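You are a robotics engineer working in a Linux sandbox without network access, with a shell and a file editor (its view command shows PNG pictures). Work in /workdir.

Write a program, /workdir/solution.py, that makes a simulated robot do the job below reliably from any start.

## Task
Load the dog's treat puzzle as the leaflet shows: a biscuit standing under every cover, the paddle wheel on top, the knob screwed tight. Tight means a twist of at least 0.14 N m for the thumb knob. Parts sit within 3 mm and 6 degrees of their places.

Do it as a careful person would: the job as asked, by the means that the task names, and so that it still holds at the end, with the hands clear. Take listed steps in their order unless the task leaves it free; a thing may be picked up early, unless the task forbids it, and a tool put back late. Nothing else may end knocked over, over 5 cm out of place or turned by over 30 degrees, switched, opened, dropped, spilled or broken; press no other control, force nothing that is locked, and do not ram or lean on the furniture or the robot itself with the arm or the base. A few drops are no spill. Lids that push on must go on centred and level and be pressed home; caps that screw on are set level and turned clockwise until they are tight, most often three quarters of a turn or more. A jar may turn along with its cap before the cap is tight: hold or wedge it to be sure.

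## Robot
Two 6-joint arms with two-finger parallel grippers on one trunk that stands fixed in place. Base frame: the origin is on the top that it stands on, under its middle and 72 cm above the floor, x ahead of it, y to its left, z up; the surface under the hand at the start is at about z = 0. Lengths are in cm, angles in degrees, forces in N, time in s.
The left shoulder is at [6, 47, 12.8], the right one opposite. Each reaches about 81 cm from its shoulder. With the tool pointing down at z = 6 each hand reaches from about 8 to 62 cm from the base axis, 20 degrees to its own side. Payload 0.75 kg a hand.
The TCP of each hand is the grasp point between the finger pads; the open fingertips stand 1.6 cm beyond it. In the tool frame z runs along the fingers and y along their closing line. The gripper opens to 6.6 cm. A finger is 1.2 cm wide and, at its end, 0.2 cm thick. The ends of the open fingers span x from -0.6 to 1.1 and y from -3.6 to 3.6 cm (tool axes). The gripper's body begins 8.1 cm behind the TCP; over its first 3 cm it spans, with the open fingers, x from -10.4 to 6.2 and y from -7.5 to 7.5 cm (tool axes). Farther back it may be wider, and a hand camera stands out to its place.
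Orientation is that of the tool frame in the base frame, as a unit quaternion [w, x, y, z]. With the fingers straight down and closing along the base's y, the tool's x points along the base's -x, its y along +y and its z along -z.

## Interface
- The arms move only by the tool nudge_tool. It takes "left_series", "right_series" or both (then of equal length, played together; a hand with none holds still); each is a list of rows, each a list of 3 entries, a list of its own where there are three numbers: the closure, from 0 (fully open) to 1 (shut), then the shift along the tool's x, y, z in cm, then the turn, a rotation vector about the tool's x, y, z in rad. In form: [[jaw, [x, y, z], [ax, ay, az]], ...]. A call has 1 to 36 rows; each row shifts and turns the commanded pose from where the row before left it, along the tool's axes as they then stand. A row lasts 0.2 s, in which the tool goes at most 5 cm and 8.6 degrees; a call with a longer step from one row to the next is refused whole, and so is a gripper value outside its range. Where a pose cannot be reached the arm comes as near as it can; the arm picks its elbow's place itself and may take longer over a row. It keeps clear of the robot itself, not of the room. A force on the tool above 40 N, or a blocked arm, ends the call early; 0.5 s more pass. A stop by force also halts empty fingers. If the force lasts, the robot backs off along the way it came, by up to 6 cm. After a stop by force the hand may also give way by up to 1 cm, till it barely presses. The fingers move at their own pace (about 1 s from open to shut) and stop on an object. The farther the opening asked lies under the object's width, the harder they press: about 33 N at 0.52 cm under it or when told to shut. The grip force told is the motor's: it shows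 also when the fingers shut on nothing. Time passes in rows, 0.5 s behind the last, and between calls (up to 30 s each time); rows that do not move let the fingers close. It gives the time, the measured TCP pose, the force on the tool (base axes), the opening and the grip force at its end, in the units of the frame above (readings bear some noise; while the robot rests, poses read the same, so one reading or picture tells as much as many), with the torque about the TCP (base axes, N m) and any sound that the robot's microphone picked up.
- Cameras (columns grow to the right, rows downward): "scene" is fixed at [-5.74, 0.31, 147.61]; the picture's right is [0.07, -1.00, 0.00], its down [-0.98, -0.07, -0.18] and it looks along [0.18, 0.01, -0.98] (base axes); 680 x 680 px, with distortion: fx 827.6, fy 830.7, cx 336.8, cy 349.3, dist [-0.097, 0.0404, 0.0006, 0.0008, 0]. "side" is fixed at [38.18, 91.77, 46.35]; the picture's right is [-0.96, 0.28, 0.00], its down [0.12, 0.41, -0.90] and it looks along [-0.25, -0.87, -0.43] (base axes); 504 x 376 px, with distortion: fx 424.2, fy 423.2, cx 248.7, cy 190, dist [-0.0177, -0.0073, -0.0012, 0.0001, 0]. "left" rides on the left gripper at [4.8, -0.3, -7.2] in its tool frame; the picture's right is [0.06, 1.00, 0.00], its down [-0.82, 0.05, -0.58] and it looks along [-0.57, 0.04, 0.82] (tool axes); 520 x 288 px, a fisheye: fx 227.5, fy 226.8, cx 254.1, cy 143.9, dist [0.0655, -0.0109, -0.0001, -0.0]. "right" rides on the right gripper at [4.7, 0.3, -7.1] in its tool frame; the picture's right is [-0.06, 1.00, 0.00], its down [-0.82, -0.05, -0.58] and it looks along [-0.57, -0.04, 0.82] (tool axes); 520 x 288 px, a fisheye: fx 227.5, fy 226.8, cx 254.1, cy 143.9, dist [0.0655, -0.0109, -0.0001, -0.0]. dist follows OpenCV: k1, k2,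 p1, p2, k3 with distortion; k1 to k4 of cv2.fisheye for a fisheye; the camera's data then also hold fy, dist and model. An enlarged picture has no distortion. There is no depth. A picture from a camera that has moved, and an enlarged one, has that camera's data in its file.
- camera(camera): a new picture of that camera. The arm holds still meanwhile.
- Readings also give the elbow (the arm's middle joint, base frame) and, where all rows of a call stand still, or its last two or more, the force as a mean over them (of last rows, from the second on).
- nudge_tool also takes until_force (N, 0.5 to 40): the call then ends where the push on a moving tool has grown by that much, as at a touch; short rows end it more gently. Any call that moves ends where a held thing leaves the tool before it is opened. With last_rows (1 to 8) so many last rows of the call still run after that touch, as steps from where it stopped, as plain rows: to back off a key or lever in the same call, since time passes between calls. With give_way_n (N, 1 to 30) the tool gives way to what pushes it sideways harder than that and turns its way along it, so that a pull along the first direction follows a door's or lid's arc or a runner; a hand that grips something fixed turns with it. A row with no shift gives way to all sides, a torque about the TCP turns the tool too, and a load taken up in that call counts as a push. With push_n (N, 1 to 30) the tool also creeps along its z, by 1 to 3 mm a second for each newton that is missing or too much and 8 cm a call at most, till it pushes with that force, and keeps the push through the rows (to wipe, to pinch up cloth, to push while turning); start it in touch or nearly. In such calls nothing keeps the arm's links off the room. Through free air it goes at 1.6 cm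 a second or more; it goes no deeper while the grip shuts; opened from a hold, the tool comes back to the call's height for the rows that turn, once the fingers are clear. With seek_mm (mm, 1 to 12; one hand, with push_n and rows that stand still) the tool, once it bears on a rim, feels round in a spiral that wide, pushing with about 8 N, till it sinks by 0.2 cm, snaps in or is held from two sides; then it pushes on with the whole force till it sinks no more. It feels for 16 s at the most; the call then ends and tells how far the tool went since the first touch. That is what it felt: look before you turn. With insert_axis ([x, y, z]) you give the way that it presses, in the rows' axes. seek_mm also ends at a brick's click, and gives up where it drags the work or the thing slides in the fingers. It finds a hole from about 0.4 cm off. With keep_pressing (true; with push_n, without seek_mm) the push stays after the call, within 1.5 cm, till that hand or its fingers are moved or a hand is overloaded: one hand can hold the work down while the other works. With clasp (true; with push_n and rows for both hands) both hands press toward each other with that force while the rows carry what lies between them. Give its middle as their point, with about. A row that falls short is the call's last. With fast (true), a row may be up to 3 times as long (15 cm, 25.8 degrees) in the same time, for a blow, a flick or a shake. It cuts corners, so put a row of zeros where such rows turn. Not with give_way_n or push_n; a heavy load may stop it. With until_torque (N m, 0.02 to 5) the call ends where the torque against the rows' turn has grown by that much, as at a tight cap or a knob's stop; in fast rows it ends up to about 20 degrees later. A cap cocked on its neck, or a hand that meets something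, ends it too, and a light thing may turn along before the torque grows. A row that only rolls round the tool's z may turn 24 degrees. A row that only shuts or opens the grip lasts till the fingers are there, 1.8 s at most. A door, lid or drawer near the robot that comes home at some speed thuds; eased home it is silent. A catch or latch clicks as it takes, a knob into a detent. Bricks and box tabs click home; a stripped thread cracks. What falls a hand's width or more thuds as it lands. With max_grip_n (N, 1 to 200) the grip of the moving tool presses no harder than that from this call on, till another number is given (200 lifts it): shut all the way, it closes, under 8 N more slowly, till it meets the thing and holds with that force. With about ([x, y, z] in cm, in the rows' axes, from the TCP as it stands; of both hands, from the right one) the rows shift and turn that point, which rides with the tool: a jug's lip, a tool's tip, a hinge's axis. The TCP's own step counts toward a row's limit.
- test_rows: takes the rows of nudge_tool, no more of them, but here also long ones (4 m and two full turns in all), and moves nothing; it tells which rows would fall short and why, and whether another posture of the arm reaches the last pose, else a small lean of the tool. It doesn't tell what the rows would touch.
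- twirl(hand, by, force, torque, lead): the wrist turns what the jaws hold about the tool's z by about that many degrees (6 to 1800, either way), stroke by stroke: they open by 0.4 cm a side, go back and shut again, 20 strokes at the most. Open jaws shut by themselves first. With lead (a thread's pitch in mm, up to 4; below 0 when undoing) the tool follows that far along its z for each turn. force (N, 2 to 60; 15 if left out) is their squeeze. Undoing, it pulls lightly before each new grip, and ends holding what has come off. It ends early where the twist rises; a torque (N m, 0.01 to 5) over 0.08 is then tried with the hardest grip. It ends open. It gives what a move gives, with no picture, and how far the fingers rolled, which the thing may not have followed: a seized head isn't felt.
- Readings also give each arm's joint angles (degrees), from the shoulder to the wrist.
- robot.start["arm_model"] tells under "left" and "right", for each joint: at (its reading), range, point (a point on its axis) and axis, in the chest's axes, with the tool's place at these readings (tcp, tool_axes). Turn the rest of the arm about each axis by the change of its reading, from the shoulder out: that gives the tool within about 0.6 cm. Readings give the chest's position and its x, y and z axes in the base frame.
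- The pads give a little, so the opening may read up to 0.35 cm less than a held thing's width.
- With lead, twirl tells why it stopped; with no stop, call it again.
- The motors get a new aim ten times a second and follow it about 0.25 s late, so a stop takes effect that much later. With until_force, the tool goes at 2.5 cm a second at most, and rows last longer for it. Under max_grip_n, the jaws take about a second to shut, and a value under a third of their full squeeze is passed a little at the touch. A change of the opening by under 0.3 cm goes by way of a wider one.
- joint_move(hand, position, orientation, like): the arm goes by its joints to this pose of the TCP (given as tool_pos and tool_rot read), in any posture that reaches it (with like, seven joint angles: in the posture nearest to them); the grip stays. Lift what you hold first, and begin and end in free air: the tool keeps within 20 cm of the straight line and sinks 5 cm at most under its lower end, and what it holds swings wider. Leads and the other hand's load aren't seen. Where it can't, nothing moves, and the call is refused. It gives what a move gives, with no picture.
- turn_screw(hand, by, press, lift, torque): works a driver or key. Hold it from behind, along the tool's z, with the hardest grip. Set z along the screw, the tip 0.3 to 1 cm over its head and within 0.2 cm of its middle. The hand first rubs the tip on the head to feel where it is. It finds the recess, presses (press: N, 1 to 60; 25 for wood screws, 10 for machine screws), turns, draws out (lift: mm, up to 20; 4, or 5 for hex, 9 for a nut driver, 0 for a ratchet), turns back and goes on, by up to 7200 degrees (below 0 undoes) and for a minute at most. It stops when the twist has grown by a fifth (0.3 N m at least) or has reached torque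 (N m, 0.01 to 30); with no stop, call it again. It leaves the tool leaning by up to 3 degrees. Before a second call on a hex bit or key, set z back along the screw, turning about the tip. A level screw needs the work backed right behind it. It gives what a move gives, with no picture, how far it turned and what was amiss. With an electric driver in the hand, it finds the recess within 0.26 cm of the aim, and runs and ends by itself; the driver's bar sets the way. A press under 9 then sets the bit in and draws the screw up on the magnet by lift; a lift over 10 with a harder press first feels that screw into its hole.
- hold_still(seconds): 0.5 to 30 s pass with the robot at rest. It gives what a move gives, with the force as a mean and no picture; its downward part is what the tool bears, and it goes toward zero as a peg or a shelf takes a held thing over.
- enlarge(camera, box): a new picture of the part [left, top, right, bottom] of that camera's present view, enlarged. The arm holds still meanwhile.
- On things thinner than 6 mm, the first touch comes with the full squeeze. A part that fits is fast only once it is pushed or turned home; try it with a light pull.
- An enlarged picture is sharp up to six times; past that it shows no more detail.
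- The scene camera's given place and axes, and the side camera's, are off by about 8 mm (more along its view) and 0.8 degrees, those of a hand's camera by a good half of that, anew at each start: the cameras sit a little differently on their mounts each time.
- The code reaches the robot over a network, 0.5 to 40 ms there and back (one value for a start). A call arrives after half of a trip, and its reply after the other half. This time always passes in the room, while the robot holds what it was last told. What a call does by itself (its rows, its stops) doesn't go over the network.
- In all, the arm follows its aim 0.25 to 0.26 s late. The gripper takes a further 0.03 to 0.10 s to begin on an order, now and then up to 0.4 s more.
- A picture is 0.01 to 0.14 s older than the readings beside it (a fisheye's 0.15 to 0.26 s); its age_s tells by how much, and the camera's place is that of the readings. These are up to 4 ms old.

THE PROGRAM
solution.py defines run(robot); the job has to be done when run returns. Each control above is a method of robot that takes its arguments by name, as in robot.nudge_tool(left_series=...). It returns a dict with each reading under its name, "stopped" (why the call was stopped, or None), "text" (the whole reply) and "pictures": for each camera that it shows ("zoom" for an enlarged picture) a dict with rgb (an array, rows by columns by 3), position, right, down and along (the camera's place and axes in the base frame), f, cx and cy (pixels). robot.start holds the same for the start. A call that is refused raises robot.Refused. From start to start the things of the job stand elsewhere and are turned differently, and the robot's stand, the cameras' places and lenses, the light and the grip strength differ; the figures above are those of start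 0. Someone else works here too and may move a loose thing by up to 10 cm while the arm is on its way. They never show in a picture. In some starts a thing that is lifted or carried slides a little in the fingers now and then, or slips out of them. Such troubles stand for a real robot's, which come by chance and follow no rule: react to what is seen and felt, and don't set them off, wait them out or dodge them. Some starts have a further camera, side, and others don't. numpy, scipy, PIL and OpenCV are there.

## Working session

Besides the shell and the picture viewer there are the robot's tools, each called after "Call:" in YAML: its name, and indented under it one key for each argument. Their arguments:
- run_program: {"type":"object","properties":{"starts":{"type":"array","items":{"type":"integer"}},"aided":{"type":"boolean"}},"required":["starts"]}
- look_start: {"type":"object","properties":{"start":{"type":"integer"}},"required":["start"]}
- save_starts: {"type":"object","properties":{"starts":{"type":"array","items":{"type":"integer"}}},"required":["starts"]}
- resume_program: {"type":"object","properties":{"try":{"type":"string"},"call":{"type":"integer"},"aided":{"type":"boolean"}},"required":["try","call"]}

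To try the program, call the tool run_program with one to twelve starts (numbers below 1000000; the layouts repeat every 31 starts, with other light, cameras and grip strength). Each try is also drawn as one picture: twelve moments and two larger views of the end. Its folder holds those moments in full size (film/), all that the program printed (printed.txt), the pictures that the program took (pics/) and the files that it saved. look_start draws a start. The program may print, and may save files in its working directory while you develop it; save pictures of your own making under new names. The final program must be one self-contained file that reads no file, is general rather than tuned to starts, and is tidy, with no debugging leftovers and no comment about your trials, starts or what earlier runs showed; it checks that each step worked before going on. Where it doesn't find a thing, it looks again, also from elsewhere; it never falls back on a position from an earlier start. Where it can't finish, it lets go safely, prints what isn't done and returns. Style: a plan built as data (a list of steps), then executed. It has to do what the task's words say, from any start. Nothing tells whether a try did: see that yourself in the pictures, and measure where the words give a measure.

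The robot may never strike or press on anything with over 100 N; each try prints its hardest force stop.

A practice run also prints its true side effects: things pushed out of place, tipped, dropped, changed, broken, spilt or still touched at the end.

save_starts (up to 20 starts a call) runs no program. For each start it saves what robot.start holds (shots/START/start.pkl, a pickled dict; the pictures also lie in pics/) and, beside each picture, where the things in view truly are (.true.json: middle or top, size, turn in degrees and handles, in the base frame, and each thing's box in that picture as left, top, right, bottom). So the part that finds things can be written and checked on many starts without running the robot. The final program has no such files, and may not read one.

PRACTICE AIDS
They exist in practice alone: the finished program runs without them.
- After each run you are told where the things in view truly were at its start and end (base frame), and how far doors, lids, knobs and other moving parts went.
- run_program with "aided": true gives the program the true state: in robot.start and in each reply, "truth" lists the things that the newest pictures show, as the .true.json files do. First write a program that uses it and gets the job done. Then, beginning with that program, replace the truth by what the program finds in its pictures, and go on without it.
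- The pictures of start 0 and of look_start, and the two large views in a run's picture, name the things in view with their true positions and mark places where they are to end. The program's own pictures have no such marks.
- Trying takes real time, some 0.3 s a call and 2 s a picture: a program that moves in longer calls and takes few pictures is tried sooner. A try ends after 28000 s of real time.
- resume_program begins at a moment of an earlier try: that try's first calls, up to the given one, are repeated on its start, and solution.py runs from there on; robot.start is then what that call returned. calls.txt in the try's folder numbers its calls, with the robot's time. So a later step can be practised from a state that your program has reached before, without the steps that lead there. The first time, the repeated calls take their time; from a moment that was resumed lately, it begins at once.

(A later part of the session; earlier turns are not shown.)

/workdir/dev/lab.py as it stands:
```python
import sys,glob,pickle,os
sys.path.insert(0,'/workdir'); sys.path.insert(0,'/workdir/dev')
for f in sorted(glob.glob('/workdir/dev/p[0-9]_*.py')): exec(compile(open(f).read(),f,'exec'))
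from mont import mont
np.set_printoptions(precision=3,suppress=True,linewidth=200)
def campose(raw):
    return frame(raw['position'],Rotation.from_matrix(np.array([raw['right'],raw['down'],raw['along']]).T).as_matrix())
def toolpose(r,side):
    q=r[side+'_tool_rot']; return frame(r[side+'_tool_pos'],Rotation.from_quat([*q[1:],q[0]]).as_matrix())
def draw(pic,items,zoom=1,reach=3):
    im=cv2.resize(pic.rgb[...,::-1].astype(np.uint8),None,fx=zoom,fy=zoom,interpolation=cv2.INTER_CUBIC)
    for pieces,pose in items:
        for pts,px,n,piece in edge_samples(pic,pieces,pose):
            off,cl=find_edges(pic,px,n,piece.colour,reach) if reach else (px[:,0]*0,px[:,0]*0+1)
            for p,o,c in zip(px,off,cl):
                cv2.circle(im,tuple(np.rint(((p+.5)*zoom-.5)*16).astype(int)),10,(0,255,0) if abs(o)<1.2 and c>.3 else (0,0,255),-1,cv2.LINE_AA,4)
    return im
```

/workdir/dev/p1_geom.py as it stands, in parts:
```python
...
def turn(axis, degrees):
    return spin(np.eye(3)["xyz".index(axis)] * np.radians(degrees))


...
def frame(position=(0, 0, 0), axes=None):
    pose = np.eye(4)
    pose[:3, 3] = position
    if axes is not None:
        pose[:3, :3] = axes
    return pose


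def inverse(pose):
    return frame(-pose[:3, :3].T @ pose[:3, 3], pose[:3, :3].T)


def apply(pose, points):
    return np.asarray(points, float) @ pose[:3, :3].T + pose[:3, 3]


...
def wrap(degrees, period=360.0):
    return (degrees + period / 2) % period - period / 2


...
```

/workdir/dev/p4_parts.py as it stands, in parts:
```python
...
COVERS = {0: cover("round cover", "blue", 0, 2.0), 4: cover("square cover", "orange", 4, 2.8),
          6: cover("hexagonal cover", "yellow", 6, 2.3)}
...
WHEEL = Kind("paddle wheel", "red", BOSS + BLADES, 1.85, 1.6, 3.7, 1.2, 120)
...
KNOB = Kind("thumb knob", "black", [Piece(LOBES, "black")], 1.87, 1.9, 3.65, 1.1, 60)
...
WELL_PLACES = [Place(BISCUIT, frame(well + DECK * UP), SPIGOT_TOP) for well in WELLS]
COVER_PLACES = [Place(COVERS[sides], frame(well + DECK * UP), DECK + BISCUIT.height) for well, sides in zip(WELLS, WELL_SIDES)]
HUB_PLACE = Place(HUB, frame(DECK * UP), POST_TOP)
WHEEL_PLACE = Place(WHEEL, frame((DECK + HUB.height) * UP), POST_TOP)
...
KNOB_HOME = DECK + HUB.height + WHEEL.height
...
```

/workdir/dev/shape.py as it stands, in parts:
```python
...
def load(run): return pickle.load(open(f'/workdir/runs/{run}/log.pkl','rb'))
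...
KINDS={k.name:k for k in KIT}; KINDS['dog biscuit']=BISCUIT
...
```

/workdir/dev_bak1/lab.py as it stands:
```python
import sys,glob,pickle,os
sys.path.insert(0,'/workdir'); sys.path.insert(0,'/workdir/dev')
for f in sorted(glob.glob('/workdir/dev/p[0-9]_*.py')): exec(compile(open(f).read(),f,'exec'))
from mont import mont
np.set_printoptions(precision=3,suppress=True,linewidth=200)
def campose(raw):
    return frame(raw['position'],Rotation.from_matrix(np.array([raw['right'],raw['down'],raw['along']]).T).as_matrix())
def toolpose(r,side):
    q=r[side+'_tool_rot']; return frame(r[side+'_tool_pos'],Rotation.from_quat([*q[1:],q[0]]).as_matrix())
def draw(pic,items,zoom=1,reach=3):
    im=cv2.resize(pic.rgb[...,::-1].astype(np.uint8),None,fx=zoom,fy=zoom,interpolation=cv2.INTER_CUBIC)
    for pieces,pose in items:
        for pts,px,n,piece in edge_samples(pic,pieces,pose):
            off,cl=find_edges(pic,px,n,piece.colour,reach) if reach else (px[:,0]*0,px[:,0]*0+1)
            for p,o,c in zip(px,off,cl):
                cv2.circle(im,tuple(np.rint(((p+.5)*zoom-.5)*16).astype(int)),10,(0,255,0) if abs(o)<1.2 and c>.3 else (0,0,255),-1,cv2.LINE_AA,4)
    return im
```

Call:
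run_program:
  starts: [31,33,34,35,36,38,39,41,45,46]
  aided: true

```text
start 31: the program ran to its end; ended at 930 s after 746 calls; force stops 0; side effects: none; picture: runs/022_start31/film.png
truly, at the start (base frame, cm): treat puzzle board middle [29.5, 2.4, 4.2], turned -176.0 degrees; dog biscuit middle [23.0, 38.6, 0.9], turned -4.0 degrees; round cover middle [43.2, -22.2, 1.8], turned -37.0 degrees; dog biscuit middle [39.9, 39.4, 1.3], turned 117.0 degrees; square cover middle [28.3, -34.9, 1.8], turned -98.0 degrees; dog biscuit middle [10.1, 9.8, 1.3], turned -140.0 degrees; hexagonal cover middle [24.3, -27.6, 1.8], turned 84.0 degrees; dog biscuit middle [8.7, 21.0, 1.3], turned 17.0 degrees; round cover middle [12.1, -22.1, 1.8], turned -132.0 degrees; dog biscuit middle [7.5, 27.9, 1.3], turned 11.0 degrees; square cover middle [10.4, -5.0, 1.8], turned 103.0 degrees; dog biscuit middle [19.8, 22.9, 2.0], turned -90.0 degrees; hexagonal cover middle [28.9, -18.5, 1.8], turned -64.0 degrees; spinner hub middle [46.7, 6.6, 2.0], turned 172.0 degrees; paddle wheel middle [40.3, 26.9, 0.8], turned 87.0 degrees; thumb knob middle [44.4, -32.3, 1.0], turned 104.0 degrees
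truly, at the end (base frame, cm): treat puzzle board middle [29.5, 2.4, 4.2], turned -176.0 degrees; dog biscuit middle [24.9, 9.5, 3.3], turned 108.0 degrees; round cover middle [37.9, 2.9, 3.8], turned 12.0 degrees; dog biscuit middle [25.8, -5.2, 3.3], turned 92.0 degrees; square cover middle [25.7, -5.1, 3.8], turned 3.0 degrees; dog biscuit middle [34.2, -4.6, 3.3], turned -166.0 degrees; hexagonal cover middle [24.9, 9.3, 3.8], turned -57.0 degrees; dog biscuit middle [33.3, 9.9, 3.3], turned 49.0 degrees; round cover middle [21.1, 1.9, 3.8], turned -115.0 degrees; dog biscuit middle [21.1, 1.8, 3.3], turned 29.0 degrees; square cover middle [33.3, 9.9, 3.8], turned 93.0 degrees; dog biscuit middle [38.0, 2.9, 3.3], turned -87.0 degrees; hexagonal cover middle [34.2, -4.6, 3.8], turned -57.0 degrees; spinner hub middle [29.5, 2.4, 4.0], turned -133.0 degrees; paddle wheel middle [29.5, 0.3, 6.7], turned -179.0 degrees; thumb knob middle [29.5, 2.4, 8.5], turned 160.0 degrees
The puzzle is loaded.

start 33: the program ran to its end; ended at 962 s after 759 calls; force stops 0; side effects: none; picture: runs/022_start33/film.png
truly, at the start (base frame, cm): treat puzzle board middle [27.0, 2.3, 4.2], turned -90.0 degrees; dog biscuit middle [11.1, 4.7, 1.3], turned 141.0 degrees; round cover middle [19.5, -46.9, 1.8], turned -23.0 degrees; dog biscuit middle [14.7, 15.6, 0.9], turned -174.0 degrees; square cover middle [5.3, -12.7, 1.8], turned 40.0 degrees; dog biscuit middle [2.2, 10.3, 1.3], turned 27.0 degrees; hexagonal cover middle [22.4, -24.6, 1.8], turned 165.0 degrees; dog biscuit middle [26.0, 42.9, 1.3], turned 73.0 degrees; round cover middle [13.9, -15.1, 1.8], turned -141.0 degrees; dog biscuit middle [19.9, 18.7, 2.0], turned 128.0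 degrees; square cover middle [40.8, -16.0, 1.8], turned -25.0 degrees; dog biscuit middle [43.6, 10.2, 1.3], turned -88.0 degrees; hexagonal cover middle [21.3, -36.0, 1.8], turned 104.0 degrees; spinner hub middle [26.9, -42.1, 2.0], turned 102.0 degrees; paddle wheel middle [36.7, 29.7, 0.8], turned 98.0 degrees; thumb knob middle [31.6, -25.6, 1.0], turned 38.0 degrees
truly, at the end (base frame, cm): treat puzzle board middle [27.0, 2.3, 4.2], turned -90.0 degrees; dog biscuit middle [27.0, -6.0, 3.3], turned 126.0 degrees; round cover middle [27.0, 10.8, 3.8], turned -116.0 degrees; dog biscuit middle [26.9, 10.7, 3.3], turned 45.0 degrees; square cover middle [34.2, -1.8, 3.8], turned 90.0 degrees; dog biscuit middle [34.3, -2.0, 3.3], turned 25.0 degrees; hexagonal cover middle [19.7, -1.8, 3.8], turned 150.0 degrees; dog biscuit middle [34.3, 6.5, 3.3], turned 27.0 degrees; round cover middle [27.0, -6.1, 3.8], turned -156.0 degrees; dog biscuit middle [19.7, -1.9, 3.3], turned 114.0 degrees; square cover middle [19.7, 6.6, 3.8], turned -90.0 degrees; dog biscuit middle [19.8, 6.6, 3.3], turned 1.0 degrees; hexagonal cover middle [34.2, 6.5, 3.8], turned 30.0 degrees; spinner hub middle [27.0, 2.3, 4.0], turned 144.0 degrees; paddle wheel middle [25.9, 4.2, 6.7], turned 30.0 degrees; thumb knob middle [27.0, 2.3, 8.5], turned -114.0 degrees
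The puzzle is loaded.

start 34: the program ran to its end; ended at 968 s after 767 calls; force stops 0; side effects: none; picture: runs/022_start34/film.png
truly, at the start (base frame, cm): treat puzzle board middle [33.2, -4.3, 4.2], turned 88.0 degrees; dog biscuit middle [45.3, 37.1, 1.3], turned -69.0 degrees; round cover middle [45.7, -23.0, 1.8], turned -77.0 degrees; dog biscuit middle [16.9, 36.2, 1.3], turned 114.0 degrees; square cover middle [23.7, -35.6, 1.8], turned 2.0 degrees; dog biscuit middle [25.1, 34.4, 1.3], turned 158.0 degrees; hexagonal cover middle [41.2, -44.8, 1.8], turned -170.0 degrees; dog biscuit middle [11.4, 10.4, 1.3], turned 82.0 degrees; round cover middle [26.1, -26.3, 1.8], turned 92.0 degrees; dog biscuit middle [16.4, 11.4, 1.3], turned 133.0 degrees; square cover middle [24.5, -44.1, 1.8], turned -53.0 degrees; dog biscuit middle [32.6, 35.1, 1.3], turned -139.0 degrees; hexagonal cover middle [17.5, -22.3, 1.8], turned 50.0 degrees; spinner hub middle [39.4, -28.1, 2.0], turned 44.0 degrees; paddle wheel middle [42.5, 22.1, 0.8], turned 87.0 degrees; thumb knob middle [44.5, -34.8, 1.0], turned 148.0 degrees
truly, at the end (base frame, cm): treat puzzle board middle [33.2, -4.3, 4.2], turned 88.0 degrees; dog biscuit middle [25.8, -8.1, 3.3], turned 155.0 degrees; round cover middle [33.6, 4.1, 3.8], turned -64.0 degrees; dog biscuit middle [40.6, -0.4, 3.3], turned -110.0 degrees; square cover middle [26.1, 0.2, 3.8], turned 87.0 degrees; dog biscuit middle [26.2, 0.3, 3.3], turned 127.0 degrees; hexagonal cover middle [25.8, -8.1, 3.8], turned 27.0 degrees; dog biscuit middle [32.9, -12.5, 3.3], turned 50.0 degrees; round cover middle [32.9, -12.6, 3.8], turned 105.0 degrees; dog biscuit middle [40.3, -8.7, 3.3],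 turned 101.0 degrees; square cover middle [40.4, -8.8, 3.8], turned -3.0 degrees; dog biscuit middle [33.7, 4.0, 3.3], turned 163.0 degrees; hexagonal cover middle [40.8, -0.4, 3.8], turned 148.0 degrees; spinner hub middle [33.2, -4.3, 4.0], turned 42.0 degrees; paddle wheel middle [32.3, -2.4, 6.7], turned 27.0 degrees; thumb knob middle [33.2, -4.3, 8.5], turned -118.0 degrees
The puzzle is loaded.

start 35: the program ran to its end; ended at 1124 s after 895 calls; force stops 0; side effects: none; picture: runs/022_start35/film.png
truly, at the start (base frame, cm): treat puzzle board middle [35.4, -5.2, 4.2], turned 1.0 degrees; dog biscuit middle [15.9, 35.0, 1.3], turned -123.0 degrees; round cover middle [36.4, -39.3, 1.8], turned 114.0 degrees; dog biscuit middle [9.8, -7.8, 1.3], turned 72.0 degrees; square cover middle [16.0, -24.6, 1.8], turned -141.0 degrees; dog biscuit middle [17.4, 4.8, 1.3], turned 44.0 degrees; hexagonal cover middle [22.0, -49.3, 1.8], turned -123.0 degrees; dog biscuit middle [7.5, 16.0, 1.3], turned -32.0 degrees; round cover middle [24.4, -35.8, 1.8], turned -14.0 degrees; dog biscuit middle [6.2, 9.4, 1.3], turned 6.0 degrees; square cover middle [44.3, -33.2, 1.8], turned -11.0 degrees; dog biscuit middle [26.8, 23.9, 2.0], turned 178.0 degrees; hexagonal cover middle [34.7, -47.1, 1.8], turned 171.0 degrees; spinner hub middle [17.7, -14.4, 2.0], turned 115.0 degrees; paddle wheel middle [41.5, 20.3, 0.8], turned -91.0 degrees; thumb knob middle [13.1, -32.8, 1.0], turned 97.0 degrees
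truly, at the end (base frame, cm): treat puzzle board middle [35.4, -5.2, 4.2], turned 1.0 degrees; dog biscuit middle [31.2, 2.0, 3.3], turned -76.0 degrees; round cover middle [27.1, -5.4, 3.8], turned 160.0 degrees; dog biscuit middle [39.8, -12.4, 3.3], turned 29.0 degrees; square cover middle [31.5, -12.5, 3.8], turned -89.0 degrees; dog biscuit middle [31.5, -12.5, 3.3], turned 31.0 degrees; hexagonal cover middle [39.9, -12.4, 3.8], turned -59.0 degrees; dog biscuit middle [39.6, 2.1, 3.3], turned 0.0 degrees; round cover middle [43.8, -5.0, 3.8], turned 167.0 degrees; dog biscuit middle [43.9, -5.0, 3.3], turned -176.0 degrees; square cover middle [39.5, 2.2, 3.8], turned 91.0 degrees; dog biscuit middle [27.2, -5.5, 3.3], turned 171.0 degrees; hexagonal cover middle [31.2, 2.0, 3.8], turned -179.0 degrees; spinner hub middle [35.5, -5.2, 4.0], turned 102.0 degrees; paddle wheel middle [35.5, -7.3, 6.7], turned -179.0 degrees; thumb knob middle [35.4, -5.2, 8.5], turned -83.0 degrees
Setback at 'stand a biscuit in every well': the biscuit is no longer where it was
The puzzle is loaded.

start 36: the program ran to its end; ended at 998 s after 781 calls; force stops 0; side effects: none; picture: runs/022_start36/film.png
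truly, at the start (base frame, cm): treat puzzle board middle [33.6, -3.4, 4.2], turned -93.0 degrees; dog biscuit middle [42.5, 34.5, 1.3], turned -73.0 degrees; round cover middle [14.7, -10.9, 1.8], turned -94.0 degrees; dog biscuit middle [16.7, 20.9, 1.0], turned -84.0 degrees; square cover middle [44.0, -42.9, 1.8], turned 112.0 degrees; dog biscuit middle [27.2, 38.3, 1.3], turned 57.0 degrees; hexagonal cover middle [37.7, -22.7, 1.8], turned 177.0 degrees; dog biscuit middle [23.2, 20.0, 2.0], turned 55.0 degrees; round cover middle [29.1, -24.2, 1.8], turned 148.0 degrees; dog biscuit middle [11.7, 24.5, 1.3], turned 179.0 degrees; square cover middle [19.7, -47.4, 1.8], turned 173.0 degrees; dog biscuit middle [28.4, 10.7, 1.0], turned -2.0 degrees; hexagonal cover middle [41.7, -30.8, 1.8], turned -2.0 degrees; spinner hub middle [17.1, -37.4, 2.0], turned 65.0 degrees; paddle wheel middle [42.6, 22.6, 0.8], turned 90.0 degrees; thumb knob middle [11.7, -18.8, 1.0], turned -164.0 degrees
truly, at the end (base frame, cm): 
The puzzle is loaded.

start 38: the program ran to its end; ended at 1170 s after 916 calls; force stops 0; side effects: none; picture: runs/022_start38/film.png
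truly, at the start (base frame, cm): treat puzzle board middle [31.0, -2.5, 4.2], turned -95.0 degrees; dog biscuit middle [20.8, 37.6, 1.3], turned 12.0 degrees; round cover middle [30.1, -24.1, 1.8], turned -61.0 degrees; dog biscuit middle [13.2, 15.0, 1.3], turned 136.0 degrees; square cover middle [40.8, -44.7, 1.8], turned 152.0 degrees; dog biscuit middle [33.1, 24.5, 0.9], turned 96.0 degrees; hexagonal cover middle [14.2, -31.4, 1.8], turned 169.0 degrees; dog biscuit middle [49.1, 9.2, 1.3], turned 146.0 degrees; round cover middle [24.6, -33.6, 1.8], turned -94.0 degrees; dog biscuit middle [48.2, -0.6, 1.3], turned 64.0 degrees; square cover middle [38.1, -25.4, 1.8], turned -169.0 degrees; dog biscuit middle [10.8, 4.5, 1.3], turned -53.0 degrees; hexagonal cover middle [31.3, -39.6, 1.8], turned 118.0 degrees; spinner hub middle [47.2, -23.9, 2.0], turned 179.0 degrees; paddle wheel middle [42.6, 24.2, 0.8], turned 91.0 degrees; thumb knob middle [13.4, -18.9, 1.0], turned 99.0 degrees
truly, at the end (base frame, cm): treat puzzle board middle [30.9, -2.5, 4.2], turned -95.0 degrees; dog biscuit middle [31.7, 5.9, 3.3], turned 16.0 degrees; round cover middle [30.2, -10.8, 3.8], turned -50.0 degrees; dog biscuit middle [38.5, 1.0, 3.3], turned 161.0 degrees; square cover middle [37.9, -7.2, 3.8], turned 175.0 degrees; dog biscuit middle [24.0, 2.5, 3.3], turned -155.0 degrees; hexagonal cover middle [38.6, 1.2, 3.8], turned -95.0 degrees; dog biscuit middle [23.3, -6.1, 3.3], turned -9.0 degrees; round cover middle [31.7, 5.9, 3.8], turned 97.0 degrees; dog biscuit middle [30.2, -10.7, 3.3], turned -75.0 degrees; square cover middle [24.0, 2.4, 3.8], turned 175.0 degrees; dog biscuit middle [37.8, -7.2, 3.3], turned -87.0 degrees; hexagonal cover middle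 [23.3, -6.0, 3.8], turned 145.0 degrees; spinner hub middle [31.0, -2.5, 4.0], turned -5.0 degrees; paddle wheel middle [30.1, -0.5, 6.7], turned 26.0 degrees; thumb knob middle [30.9, -2.5, 8.5], turned -58.0 degrees
Setback at 'stand a biscuit in every well': the biscuit is no longer where it was
Setback at 'put the paddle wheel on top': the left arm's move was cut short (out of reach)
The puzzle is loaded.

start 39: the program ran to its end; ended at 1168 s after 909 calls; force stops 0; side effects: none; picture: runs/022_start39/film.png
truly, at the start (base frame, cm): treat puzzle board middle [30.0, 1.1, 4.2], turned -92.0 degrees; dog biscuit middle [30.4, 27.2, 2.0], turned -149.0 degrees; round cover middle [34.0, -16.7, 1.8], turned -108.0 degrees; dog biscuit middle [17.9, 28.0, 0.9], turned -94.0 degrees; square cover middle [44.6, -26.8, 1.8], turned -74.0 degrees; dog biscuit middle [11.4, 15.4, 1.3], turned 126.0 degrees; hexagonal cover middle [17.0, -23.8, 1.8], turned -32.0 degrees; dog biscuit middle [11.3, 28.0, 1.3], turned 84.0 degrees; round cover middle [23.9, -17.3, 1.8], turned 91.0 degrees; dog biscuit middle [33.1, 42.2, 1.3], turned -73.0 degrees; square cover middle [38.0, -39.7, 1.8], turned 15.0 degrees; dog biscuit middle [13.5, 8.4, 1.3], turned 80.0 degrees; hexagonal cover middle [48.8, -1.1, 1.8], turned 169.0 degrees; spinner hub middle [26.1, -28.4, 2.0], turned -98.0 degrees; paddle wheel middle [41.9, 28.3, 0.8], turned 90.0 degrees; thumb knob middle [27.9, -41.9, 1.0], turned 111.0 degrees
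truly, at the end (base frame, cm): treat puzzle board middle [30.0, 1.1, 4.2], turned -92.0 degrees; dog biscuit middle [29.7, -7.4, 3.3], turned -166.0 degrees; round cover middle [30.4, 9.5, 3.8], turned 85.0 degrees; dog biscuit middle [30.2, 9.5, 3.3], turned 133.0 degrees; square cover middle [22.9, 5.6, 3.8], turned -92.0 degrees; dog biscuit middle [23.0, 5.5, 3.3], turned 139.0 degrees; hexagonal cover middle [22.6, -2.7, 3.8], turned -32.0 degrees; dog biscuit middle [22.7, -2.9, 3.3], turned 97.0 degrees; round cover middle [29.7, -7.3, 3.8], turned 88.0 degrees; dog biscuit middle [37.5, 4.9, 3.3], turned -105.0 degrees; square cover middle [37.0, -3.5, 3.8], turned 178.0 degrees; dog biscuit middle [37.0, -3.4, 3.3], turned 63.0 degrees; hexagonal cover middle [37.5, 4.9, 3.8], turned 148.0 degrees; spinner hub middle [30.0, 1.0, 4.0], turned -78.0 degrees; paddle wheel middle [28.9, -0.7, 6.7], turned 148.0 degrees; thumb knob middle [30.0, 1.1, 8.5], turned 13.0 degrees
Setback at 'put a cover over every biscuit': the hexagonal cover is no longer where it was
Setback at 'slide the hub onto the post': the right arm's move was cut short (out of reach)
The puzzle is loaded.

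start 41: the program ran to its end; ended at 1054 s after 819 calls; force stops 0; side effects: none; picture: runs/022_start41/film.png
truly, at the start (base frame, cm): treat puzzle board middle [23.5, -1.7, 4.2], turned -179.0 degrees; dog biscuit middle [7.0, 11.4, 1.3], turned -15.0 degrees; round cover middle [24.7, -35.5, 1.8], turned 147.0 degrees; dog biscuit middle [40.5, -0.5, 1.3], turned -154.0 degrees; square cover middle [37.3, -26.8, 1.8], turned -177.0 degrees; dog biscuit middle [26.1, 20.3, 2.0], turned -123.0 degrees; hexagonal cover middle [12.2, -24.8, 1.8], turned 105.0 degrees; dog biscuit middle [14.2, 22.9, 1.3], turned 56.0 degrees; round cover middle [24.3, -27.0, 1.8], turned 166.0 degrees; dog biscuit middle [44.3, 9.9, 1.3], turned -25.0 degrees; square cover middle [45.8, -0.7, 1.8], turned 172.0 degrees; dog biscuit middle [11.6, 16.0, 1.3], turned 130.0 degrees; hexagonal cover middle [45.9, -27.5, 1.8], turned 15.0 degrees; spinner hub middle [44.0, -16.8, 2.0], turned 106.0 degrees; paddle wheel middle [41.8, 28.5, 0.8], turned -2.0 degrees; thumb knob middle [31.6, -46.4, 1.0], turned 134.0 degrees
truly, at the end (base frame, cm): treat puzzle board middle [23.5, -1.7, 4.2], turned -179.0 degrees; dog biscuit middle [32.0, -1.7, 3.3], turned 16.0 degrees; round cover middle [15.2, -1.8, 3.8], turned -122.0 degrees; dog biscuit middle [27.9, -9.0, 3.3], turned -137.0 degrees; square cover middle [19.5, -9.1, 3.8], turned -89.0 degrees; dog biscuit middle [27.7, 5.6, 3.3], turned -135.0 degrees; hexagonal cover middle [27.8, -8.9, 3.8], turned 61.0 degrees; dog biscuit middle [19.6, -9.0, 3.3], turned 58.0 degrees; round cover middle [32.0, -1.5, 3.8], turned -178.0 degrees; dog biscuit middle [19.2, 5.5, 3.3], turned 65.0 degrees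; square cover middle [27.6, 5.6, 3.8], turned -89.0 degrees; dog biscuit middle [15.2, -1.9, 3.3], turned 131.0 degrees; hexagonal cover middle [19.2, 5.5, 3.8], turned -179.0 degrees; spinner hub middle [23.6, -1.8, 4.0], turned -14.0 degrees; paddle wheel middle [23.6, -3.8, 6.7], turned -179.0 degrees; thumb knob middle [23.5, -1.7, 8.5], turned 98.0 degrees
Setback at 'stand a biscuit in every well': the biscuit is no longer where it was
The puzzle is loaded.

start 45: the program ran to its end; ended at 1170 s after 903 calls; force stops 0; side effects: none; picture: runs/022_start45/film.png
truly, at the start (base frame, cm): treat puzzle board middle [33.6, -7.0, 4.2], turned -92.0 degrees; dog biscuit middle [43.0, 32.5, 1.3], turned 93.0 degrees; round cover middle [20.6, -52.8, 1.8], turned -169.0 degrees; dog biscuit middle [14.6, 5.3, 1.3], turned -47.0 degrees; square cover middle [41.0, -27.2, 1.8], turned 109.0 degrees; dog biscuit middle [16.1, -8.5, 1.3], turned -94.0 degrees; hexagonal cover middle [47.1, -39.7, 1.8], turned 62.0 degrees; dog biscuit middle [8.7, 3.5, 1.3], turned -156.0 degrees; round cover middle [38.2, -47.3, 1.8], turned 36.0 degrees; dog biscuit middle [29.5, 24.4, 2.0], turned 81.0 degrees; square cover middle [37.9, -36.8, 1.8], turned -162.0 degrees; dog biscuit middle [8.5, 16.6, 1.3], turned -169.0 degrees; hexagonal cover middle [27.4, -27.3, 1.8], turned -45.0 degrees; spinner hub middle [24.5, -43.9, 2.0], turned -163.0 degrees; paddle wheel middle [41.6, 17.4, 0.8], turned 88.0 degrees; thumb knob middle [15.2, -25.1, 1.0], turned 157.0 degrees
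truly, at the end (base frame, cm): treat puzzle board middle [33.6, -7.0, 4.2], turned -92.0 degrees; dog biscuit middle [41.1, -3.1, 3.3], turned 1.0 degrees; round cover middle [33.9, 1.4, 3.8], turned -155.0 degrees; dog biscuit middle [26.2, -11.1, 3.3], turned -76.0 degrees; square cover middle [26.4, -2.6, 3.8], turned 88.0 degrees; dog biscuit middle [33.3, -15.3, 3.3], turned -125.0 degrees; hexagonal cover middle [41.0, -3.0, 3.8], turned 89.0 degrees; dog biscuit middle [40.7, -11.3, 3.3], turned 86.0 degrees; round cover middle [33.3, -15.4, 3.8], turned 43.0 degrees; dog biscuit middle [26.5, -2.8, 3.3], turned 64.0 degrees; square cover middle [40.7, -11.4, 3.8], turned -2.0 degrees; dog biscuit middle [33.9, 1.5, 3.3], turned -140.0 degrees; hexagonal cover middle [26.2, -11.0, 3.8], turned -32.0 degrees; spinner hub middle [33.6, -7.0, 4.0], turned -106.0 degrees; paddle wheel middle [35.7, -7.0, 6.7], turned -91.0 degrees; thumb knob middle [33.6, -7.0, 8.5], turned 4.0 degrees
Setback at 'put a cover over every biscuit': the hexagonal cover is no longer where it was
The puzzle is loaded.

start 46: the program ran to its end; ended at 1100 s after 850 calls; force stops 0; side effects: none; picture: runs/022_start46/film.png
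truly, at the start (base frame, cm): treat puzzle board middle [26.1, -6.4, 4.2], turned -83.0 degrees; dog biscuit middle [6.7, 10.3, 1.3], turned 153.0 degrees; round cover middle [45.6, -34.0, 1.8], turned -47.0 degrees; dog biscuit middle [29.4, 39.0, 1.3], turned 92.0 degrees; square cover middle [32.4, -34.0, 1.8], turned -101.0 degrees; dog biscuit middle [33.7, 13.7, 1.3], turned -46.0 degrees; hexagonal cover middle [24.5, -50.1, 1.8], turned -83.0 degrees; dog biscuit middle [25.0, 21.9, 2.0], turned -42.0 degrees; round cover middle [42.9, -41.3, 1.8], turned -138.0 degrees; dog biscuit middle [18.2, 29.0, 0.9], turned 45.0 degrees; square cover middle [23.6, -26.3, 1.8], turned -31.0 degrees; dog biscuit middle [8.4, 28.9, 1.3], turned 42.0 degrees; hexagonal cover middle [45.1, -17.8, 1.8], turned -165.0 degrees; spinner hub middle [44.6, -26.6, 2.0], turned 155.0 degrees; paddle wheel middle [42.3, 26.1, 0.8], turned 94.0 degrees; thumb knob middle [12.9, -31.3, 1.0], turned 56.0 degrees
truly, at the end (base frame, cm): treat puzzle board middle [26.0, -6.4, 4.2], turned -83.0 degrees; dog biscuit middle [27.1, -14.7, 3.3], turned 55.0 degrees; round cover middle [27.0, -14.7, 3.8], turned -162.0 degrees; dog biscuit middle [25.0, 2.0, 3.3], turned 38.0 degrees; square cover middle [18.2, -3.0, 3.8], turned 7.0 degrees; dog biscuit middle [19.3, -11.4, 3.3], turned -61.0 degrees; hexagonal cover middle [19.3, -11.3, 3.8], turned -83.0 degrees; dog biscuit middle [32.8, -1.3, 3.3], turned -51.0 degrees; round cover middle [25.0, 2.0, 3.8], turned -175.0 degrees; dog biscuit middle [33.6, -9.8, 3.3], turned 21.0 degrees; square cover middle [33.7, -9.6, 3.8], turned -83.0 degrees; dog biscuit middle [18.3, -3.0, 3.3], turned 50.0 degrees; hexagonal cover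 middle [32.8, -1.3, 3.8], turned -24.0 degrees; spinner hub middle [26.0, -6.4, 4.0], turned 43.0 degrees; paddle wheel middle [24.8, -4.7, 6.7], turned 37.0 degrees; thumb knob middle [26.0, -6.4, 8.5], turned -101.0 degrees
Setback at 'stand a biscuit in every well': the biscuit is no longer where it was
The puzzle is loaded.
```

```bash
cd /workdir/dev; export OMP_NUM_THREADS=1 OPENBLAS_NUM_THREADS=1
cat > audit.py <<'E'
"""audit.py runprefix: true end state from the last survey, retries and troubles"""
from shape import *
import tl
for d in sorted(sum((glob.glob(f'/workdir/runs/{a}*') for a in sys.argv[1:]),[])):
    run=os.path.basename(d)
    if not os.path.exists(d+'/log.pkl'): continue
    L=load(run); T={}
    for e in [e for e in L if e['tag']=='look'][-18:]:
        for t in e.get('truth') or []: T[(t['name'],tuple(np.round(t['centre'],0)))]=t
    s=run
    b=[t for t in T.values() if 'board' in t['name']]
    if b:
        b=b[0]; B=frame([*b['centre'][:2],0],turn('z',b['yaw'])); worst={}
        for t in T.values():
            k=KINDS.get(t['name'])
            if not k: continue
            c=apply(inverse(B),t['centre']); c[2]=t['foot_top_z'][0]
            if k is WHEEL: c[:2]-=(turn('z',t['yaw']-b['yaw'])@[0,2.1,0])[:2]
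            ps=[p for p in WELL_PLACES+COVER_PLACES+[HUB_PLACE,WHEEL_PLACE] if p.kind is k]
            err=min((np.linalg.norm(c-p.pose[:3,3]) for p in ps),default=np.linalg.norm(c-[0,0,KNOB_HOME]))
            yaw=abs(wrap(t['yaw']-b['yaw'],min(k.period,60) if k is not COVERS[4] else 90)) if k.period and k is not KNOB else 0
            w=worst.setdefault(t['name'].split()[-1],[0,0,0,0]); w[0]+=1; w[1]=max(w[1],err); w[2]=max(w[2],min(t['tilt'],180-t['tilt'])); w[3]=max(w[3],yaw)
        s+=' '+' '.join('%s%d %.2f/%d/%d'%(n[0],*w) for n,w in worst.items())
    re=[];n=0
    for i,e in enumerate(L):
        if e['tag']=='choose': n=0
        if e['tag']=='inserted':
            n+=1
            if n>1: re.append(f"{e['name'].split()[-1]}@{i}")
    print(s,'| retries',*re,'| troubles',*[i for i,e in enumerate(L) if e['tag']=='trouble'])
E
python audit.py 021 022 020_start17
```

```text
020_start17 | retries cover@495 wheel@773 | troubles 245 782
021_start11 b6 0.21/0/0 c6 0.12/0/0 h1 0.00/0/0 w1 0.10/0/1 k1 0.10/0/0 | retries | troubles 465
021_start13 b6 0.23/0/0 c6 0.23/0/1 h1 0.14/0/0 w1 0.07/0/0 k1 0.10/0/0 | retries | troubles
021_start16 b6 0.25/0/0 c6 0.14/0/1 h1 0.00/0/0 w1 0.00/0/1 k1 0.10/0/0 | retries | troubles
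021_start18 b6 0.22/0/0 c6 0.16/0/1 h1 0.00/0/0 w1 0.00/0/0 k1 0.10/0/0 | retries cover@591 | troubles
021_start19 b6 0.21/0/0 c6 0.12/0/0 h1 0.00/0/0 w1 0.05/0/0 k1 0.10/0/0 | retries cover@439 hub@726 | troubles
022_start31 b6 0.17/0/0 c6 0.13/0/1 h1 0.00/0/0 w1 0.04/0/3 k1 0.10/0/0 | retries | troubles
022_start33 b6 0.12/0/0 c6 0.12/0/0 h1 0.00/0/0 w1 0.10/0/0 k1 0.10/0/0 | retries | troubles
022_start34 b6 0.23/0/0 c6 0.19/0/1 h1 0.00/0/0 w1 0.06/0/1 k1 0.10/0/0 | retries | troubles
022_start35 b6 0.25/0/0 c6 0.18/0/0 h1 0.10/0/0 w1 0.06/0/0 k1 0.10/0/0 | retries wheel@786 wheel@810 wheel@831 wheel@850 | troubles 241
022_start36 | retries | troubles
022_start38 b6 0.18/0/0 c6 0.17/0/0 h1 0.10/0/0 w1 0.16/0/1 k1 0.10/0/0 | retries | troubles 267 757
022_start39 b6 0.17/0/0 c6 0.19/0/0 h1 0.10/0/0 w1 0.02/0/0 k1 0.10/0/0 | retries | troubles 454 701
022_start41 b6 0.18/0/0 c6 0.11/0/0 h1 0.14/0/0 w1 0.06/0/0 k1 0.10/0/0 | retries | troubles 136
022_start45 b6 0.25/0/0 c6 0.09/0/1 h1 0.00/0/0 w1 0.04/0/1 k1 0.10/0/0 | retries wheel@857 | troubles 388
022_start46 b6 0.18/0/0 c6 0.16/0/1 h1 0.00/0/0 w1 0.07/0/0 k1 0.10/0/0 | retries | troubles 262
```

```bash
cd /workdir/dev; export OMP_NUM_THREADS=1 OPENBLAS_NUM_THREADS=1
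cat > v.py <<'E'
from shape import *
for run in ('022_start36','020_start17'):
    L=load(run)
    print(run,[(i,None if e.get('truth') is None else len(e['truth'])) for i,e in enumerate(L) if e['tag']=='look'][-50:])
    print([e['reply']['text'] for e in L if 'reply' in e][-1][-300:])
E
python v.py; ls ../runs/022_start36 ../runs/022_start36/film; tail -3 ../runs/022_start36/calls.txt | cut -c1-200; python tl.py 022_start36 | tail -22 | grep -v twist | cut -c1-150
```

```text
022_start36 [(595, 0), (611, 0), (612, 0), (629, 16), (634, 0), (635, 0), (642, 0), (652, 0), (662, 0), (676, 0), (677, 0), (694, 16), (699, 0), (700, 0), (706, 0), (718, 0), (719, 0), (733, 16), (766, 0), (767, 0), (773, 0), (774, 0), (841, 0), (842, 0), (913, 0), (914, 0), (979, 0), (980, 0), (1049, 16), (1050, 16), (1121, 0), (1122, 0), (1128, 0), (1130, 0), (1132, 0), (1134, 0), (1136, 0), (1138, 0), (1140, 0), (1142, 0), (1144, 0), (1147, 0), (1149, 0), (1151, 0), (1153, 0), (1155, 0), (1157, 0), (1159, 0), (1161, 0), (1163, 0)]
finger_gap: 5.71
right_grip_force: 0.0
right_joint angles: [14.8, -12.3, 0.0, 98.1, -0.2, 94.6, 14.3]
right_elbow: [5.4, -47.19, 43.4]
right joints allow a turn about the tool's z of: [160.0, -190.0]
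chest position: [-0.01, 0.01, 12.79]
chest axes: [[1.0, 0.0, 0.0], [0.0, 1.0, 0.0], [0.0, 0.0, 1.0]]
020_start17 [(816, 16), (818, 16), (820, 16), (822, 16), (824, 16), (826, 16), (828, 16), (830, 16), (856, 16), (872, 16), (873, 16), (880, 16), (885, 0), (886, 0), (893, 0), (909, 0), (910, 0), (922, 16), (955, 0), (956, 0), (962, 0), (963, 0), (1032, 16), (1033, 16), (1102, 0), (1103, 0), (1170, 0), (1171, 0), (1242, 16), (1243, 16), (1314, 0), (1315, 0), (1321, 0), (1323, 0), (1325, 0), (1327, 0), (1329, 0), (1331, 0), (1333, 0), (1335, 0), (1337, 0), (1340, 0), (1342, 0), (1344, 0), (1346, 0), (1348, 0), (1350, 0), (1352, 0), (1354, 0), (1356, 0)]
ht_finger_gap: 5.73
right_grip_force: 0.0
right_joint angles: [14.6, -13.2, 0.0, 98.2, 0.0, 95.4, 13.9]
right_elbow: [5.0, -47.32, 43.4]
right joints allow a turn about the tool's z of: [160.0, -190.0]
chest position: [0.01, 0.0, 12.82]
chest axes: [[1.0, 0.0, 0.0], [0.0, 1.0, 0.0], [0.0, 0.0, 1.0]]
../runs/022_start36:
calls.txt
film
film.png
log.pkl
pics
printed.txt
solution.py

../runs/022_start36/film:
00_0s.png
01_35s.png
02_87s.png
03_123s.png
04_175s.png
05_246s.png
06_311s.png
07_429s.png
08_592s.png
09_730s.png
10_855s.png
11_998s.png
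779 995.7 s hold_still
780 995.7 s camera
781 997.7 s nudge_tool
1125 note knob=[33.93 -3.91  7.71] share=0.85 yaw=-118.31 board=-93.46
1167 note name=round cover share=0.96 seen=211 error=[-0.01  0.03 -0.02  0.26 -0.17 -0.03]
1169 note name=round cover share=0.91 seen=200 error=[-0.   -0.01  0.01  0.28  0.21  0.04]
1171 note name=square cover share=0.97 seen=192 error=[-0.    0.09 -0.02  0.06  0.24 -0.3 ]
1173 note name=square cover share=0.91 seen=231 error=[ 0.05 -0.09  0.04 -0.09 -0.1  -0.2 ]
1175 note name=hexagonal cover share=0.95 seen=261 error=[-0.06  0.01 -0.05 -0.06  0.3  -0.51]
1177 note name=hexagonal cover share=0.98 seen=166 error=[ 0.07 -0.03  0.02  0.06  0.04 -0.82]
1179 note name=thumb knob share=0.95 seen=194 error=[ -0.02   0.    -0.57   0.    -0.09 -25.47]
```

View /workdir/runs/022_start36/film.png

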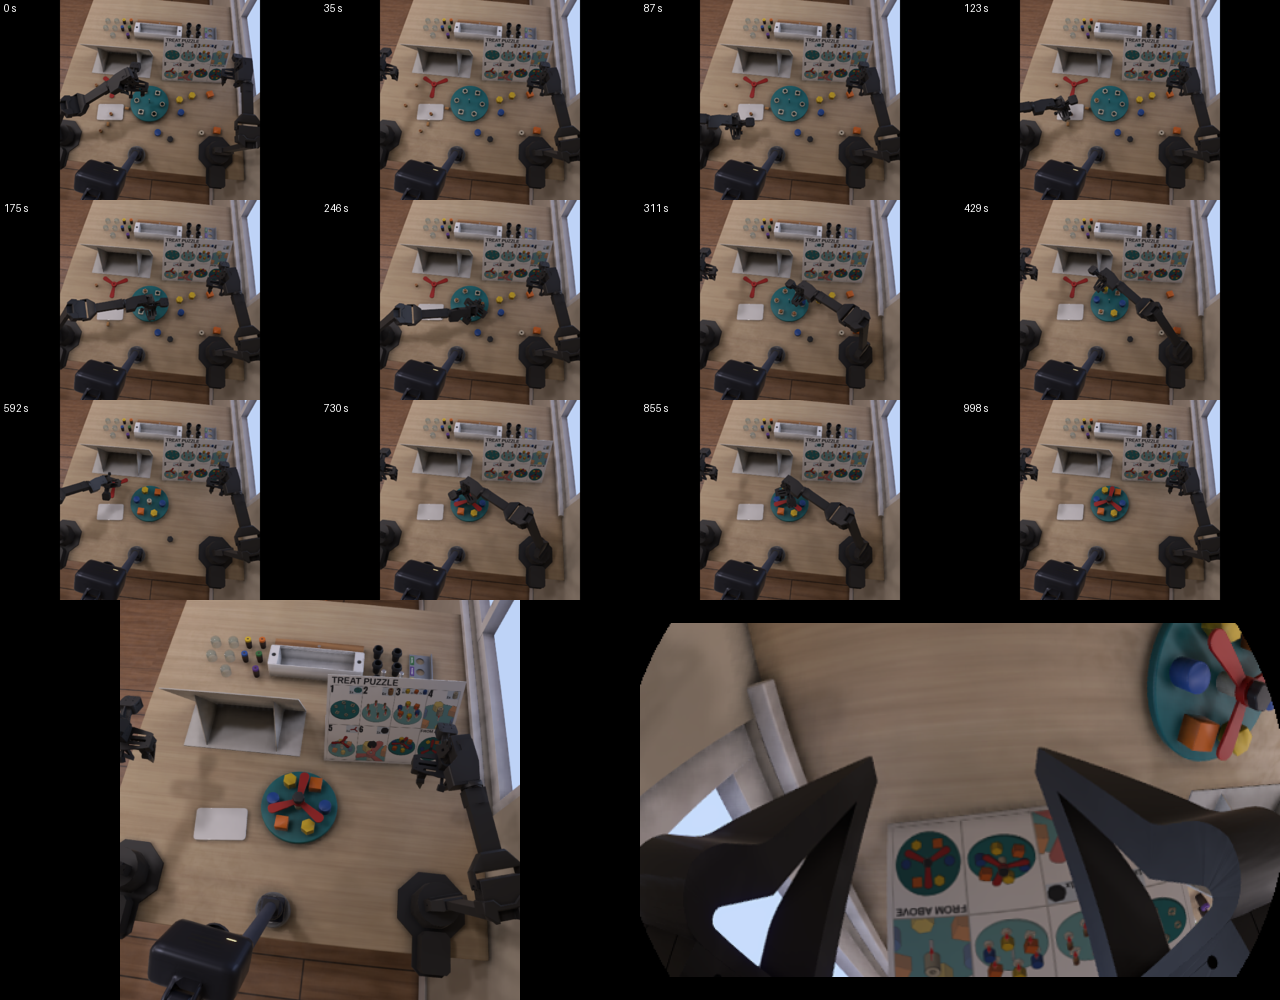

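```bash
cd /workdir/dev; export OMP_NUM_THREADS=1 OPENBLAS_NUM_THREADS=1
python tl.py 022_start38 742 758 2 | cut -c1-230; echo; python tl.py 022_start39 688 702 2 | cut -c1-230; echo; python tl.py 022_start35 735 852 1 | grep -vE "look" | cut -c1-170 | awk '/settle/{s=$0;next} {if(s)print s; s=""; print}'
```

```text
742 note name=spinner hub share=0.89 seen=629 error=[-0.   -0.   -0.   -0.04 -0.   -0.25]
743 CHOOSE paddle wheel left cost 4.3 tilt 8 at [44.5 24.8 -0.1] lean 0 -> [31.2 -2. ] relay False
744   play right tool [ 34.9  -39.01  25.98] q [ 14.5 -12.6  97.7   0.1  94.9  14.6] lag [-0.5 -0.4  0.3 -0.1  0.1 -0.6] F [0.6, 1.4, 3.2] gap 5.1   t 673
745   play left tool [44.34 24.53  5.33] q [-33.1  18.9  99.3   5.4  53.3 146.3] lag [ 0.2 -0.2  0.7 -0.5  0.2  0.4] F [1.2, 0.1, 3.3] gap 6.6   t 679
746   look left tool [44.32 24.51  5.23] gap 6.6
747   fit red pics [746] seen 474 share 0.86 pos [44.5  24.82  0.11] moved [0.   0.01 0.19] dyaw -0.0 tilt 0.1
748   play left tool [43.99 24.55  4.75] q [-33.   19.  100.3   4.6  52.3 146.7] lag [ 0.4  0.2  0.6 -0.2 -0.1 -0.1] F [1.5, -1.7, 3.7] gap 5.08   t 682
749   settle [ 0.04 -0.26  0.43]
750   play left tool [43.89 24.77  4.35] q [-33.   19.3 100.7   5.1  52.1 146.3] lag [ 0.5  0.4  0.4 -0.3  0.1  0.1] F [1.9, -0.3, 2.7] gap 5.08   t 684
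751   settle [-0.06 -0.03  0.03]
752   play left tool [43.75 24.84  2.82] q [-33.   20.6 102.    5.4  49.7 145.6] lag [ 0.2  0.5  0.1 -0.4  0.2  0.5] F [2.3, -0.6, 3.1] gap 5.08   t 685
753   play left tool [43.79 24.84  2.26] q [-33.   21.2 102.2   5.5  48.8 145.4] lag [ 0.2  0.3  0.1 -0.4  0.3  0.6] F [0.7, -0.4, 3.6] gap 5.08   t 686
754   play left tool [43.82 24.88  2.17] q [-33.1  21.4 102.2   5.7  48.9 145.2] lag [ 0.2  0.2  0.2 -0.6  0.2  0.8] F [-0.3, -0.6, 3.4] gap 3.72  {'max_grip_n': 25} t 687
755   play left tool [29.52 -3.84 11.28] q [-68.4  58.4  17.    7.  108.5  61.9] lag [-0.2 -2.   3.3 -1.  -2.1 -0.9] F [-3.9, 9.8, -0.7] gap 3.72   t 691
756   play left tool [29.27 -3.86 12.37] q [-68.7  60.1  11.3   7.3 111.9  62.4] lag [ 0.5 -1.1  2.2 -2.4 -0.8 -0.8] F [1.6, -2.8, -4.1] gap 3.72   t 692
757 TROUBLE the left arm's move was cut short (out of reach)

688   play right tool [ 26.83 -27.82   6.25] q [ 41.9  -4.5 128.7   1.1  58.4  -1.2] lag [-0.1  0.   0.5 -0.3  0.5 -0.1] F [1.5, -0.2, 2.4] gap 4.4   t 630
689   settle [-0.22  0.28 -0.15]
690   play right tool [ 26.83 -28.07   6.26] q [ 41.4  -4.8 129.1   1.4  58.3  -1.9] lag [ 0.   0.3 -0.  -0.4  0.8  0.1] F [1.8, 0.4, 3.4] gap 4.4   t 632
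691   settle [-0.22  0.03 -0.14]
692   play right tool [ 27.09 -28.16   6.28] q [ 41.1  -4.3 128.5   1.1  58.8  -2.1] lag [ 0.2  0.   0.2 -0.2  0.6  0.1] F [1.3, -0.2, 2.8] gap 4.4   t 634
693   settle [ 0.04 -0.07 -0.12]
694   play right tool [ 27.19 -28.01   3.86] q [ 41.2  -1.  130.2   1.   53.8  -2. ] lag [-0.   0.1  0.8 -0.2 -0.1  0.1] F [0.6, 1.3, 2.6] gap 4.4   t 636
695   play right tool [ 27.19 -27.96   3.52] q [ 41.3  -0.5 130.4   1.1  53.1  -2. ] lag [-0.1  0.   0.9 -0.2 -0.1  0. ] F [1.0, 0.1, 4.7] gap 4.4   t 637
696   play right tool [ 27.12 -27.96   3.46] q [ 41.3  -0.5 130.6   1.2  52.9  -1.7] lag [-0.1  0.1  0.7 -0.3  0.1 -0.3] F [2.2, 0.6, 7.2] gap 2.88  {'max_grip_n': 25} t 638
697   play right tool [32.94  3.05 13.82] q [ 60.8  55.1  17.4   1.2 108.6  20.1] lag [ 0.  -1.2  3.6  0.2 -1.4 -0. ] F [0.3, -0.9, 3.3] gap 2.8   t 642
698   play right tool [32.74  2.19 12.42] q [ 60.7  58.8  12.9   1.  113.6  20.4] lag [ 0.3 -1.5  1.4  0.1 -1.2 -0.2] F [-3.5, -7.5, -1.3] gap 2.8   t 643
699   settle [-0.28 -1.18 -0.82]
700   play right tool [32.81  2.31 13.52] q [ 60.7  58.5  11.3   1.  113.9  20.2] lag [ 0.5 -1.4  2.1  0.5 -3.2 -0.3] F [-1.9, -4.9, 1.1] gap 2.8   t 644
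701 TROUBLE the right arm's move was cut short (out of reach)

744   settle [-0.06  0.3  -0.18]
747   fit red pics [745] seen 483 share 0.81 pos [35.14 -7.56  9.49] moved [ 0.01 -0.02  0.02] dyaw -0.2 tilt 0.1
748   fit teal pics [745, 746] seen 317 share 0.65 pos [35.13 -5.27  0.02] moved [ 0.09 -0.02  0.02] dyaw -0.0 tilt 0.2
758   settle [ 0.05  0.03 -0.16]
761   fit red pics [760] seen 391 share 0.76 pos [35.45 -5.38  8.5 ] moved [-0.    0.05  0.03] dyaw 0.1 tilt 0.4
762 inserted paddle wheel seen-target [ 0.31 -0.14  2.58] tilt 0.4 tool-goal [ 0.2  -0.18  2.6 ] grip [0.7  0.01 2.14] t 685
768   settle [ 0.11 -0.02  0.32]
771   fit red pics [769] seen 483 share 0.82 pos [35.38 -7.75  9.48] moved [-0.   -0.04 -0.03] dyaw -0.1 tilt 0.6
772   fit teal pics [769, 770] seen 321 share 0.67 pos [35.16 -5.3   0.06] moved [ 0.03 -0.03  0.06] dyaw -0.0 tilt 0.3
782   settle [ 0.03 -0.01  0.05]
785   fit red pics [784] seen 383 share 0.74 pos [35.27 -5.3   8.47] moved [0.   0.06 0.03] dyaw 0.1 tilt 0.4
786 inserted paddle wheel seen-target [ 0.12 -0.03  2.51] tilt 0.4 tool-goal [ 0.03 -0.07  2.54] grip [0.72 0.   2.14] t 705
792   settle [-0.05 -0.03  0.58]
795   fit red pics [793] seen 480 share 0.81 pos [35.25 -7.84 10.14] moved [ 0.   -0.03 -0.03] dyaw -0.1 tilt 0.6
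796   fit teal pics [793, 794] seen 265 share 0.65 pos [35.13 -5.23  0.07] moved [-0.02  0.07  0.07] dyaw 0.2 tilt 0.3
806   settle [-0.07  0.01  0.01]
809   fit red pics [808] seen 390 share 0.75 pos [35.47 -5.42  8.48] moved [0.   0.04 0.02] dyaw 0.1 tilt 0.5
810 inserted paddle wheel seen-target [ 0.35 -0.22  2.51] tilt 0.5 tool-goal [ 0.07 -0.26  2.55] grip [0.73 0.01 2.14] t 725
814   settle [ 0.15 -0.09  0.28]
817   fit red pics [815] seen 476 share 0.80 pos [35.62 -7.87  9.94] moved [ 0.   -0.04 -0.03] dyaw -0.1 tilt 0.4
818   fit teal pics [815, 816] seen 264 share 0.66 pos [35.14 -5.25  0.06] moved [ 0.01 -0.02  0.06] dyaw 0.0 tilt 0.2
826   settle [-0.02  0.06 -0.18]
830   fit red pics [829] seen 412 share 0.76 pos [35.07 -5.1   7.52] moved [-0.01  0.09  0.03] dyaw 0.2 tilt 2.0
831 inserted paddle wheel seen-target [-0.07  0.12  1.56] tilt 2.0 tool-goal [0.03 0.04 1.61] grip [0.78 0.   2.12] t 742
835   settle [ 0.02  0.05 -0.1 ]
838   fit red pics [836] seen 481 share 0.82 pos [35.17 -7.69  9.6 ] moved [ 0.   -0.03 -0.03] dyaw -0.1 tilt 1.6
839   fit teal pics [836, 837] seen 274 share 0.63 pos [35.11 -5.21  0.04] moved [-0.04  0.04  0.04] dyaw -0.1 tilt 0.2
845   settle [ 0.01  0.05 -0.16]
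849   fit red pics [848] seen 474 share 0.80 pos [35.1  -5.09  6.09] moved [0. 0. 0.] dyaw 0.0 tilt 0.1
850 inserted paddle wheel seen-target [-0.    0.09  0.15] tilt 0.1 tool-goal [-0.1  -0.11  0.23] grip [0.75 0.01 2.15] t 758
```

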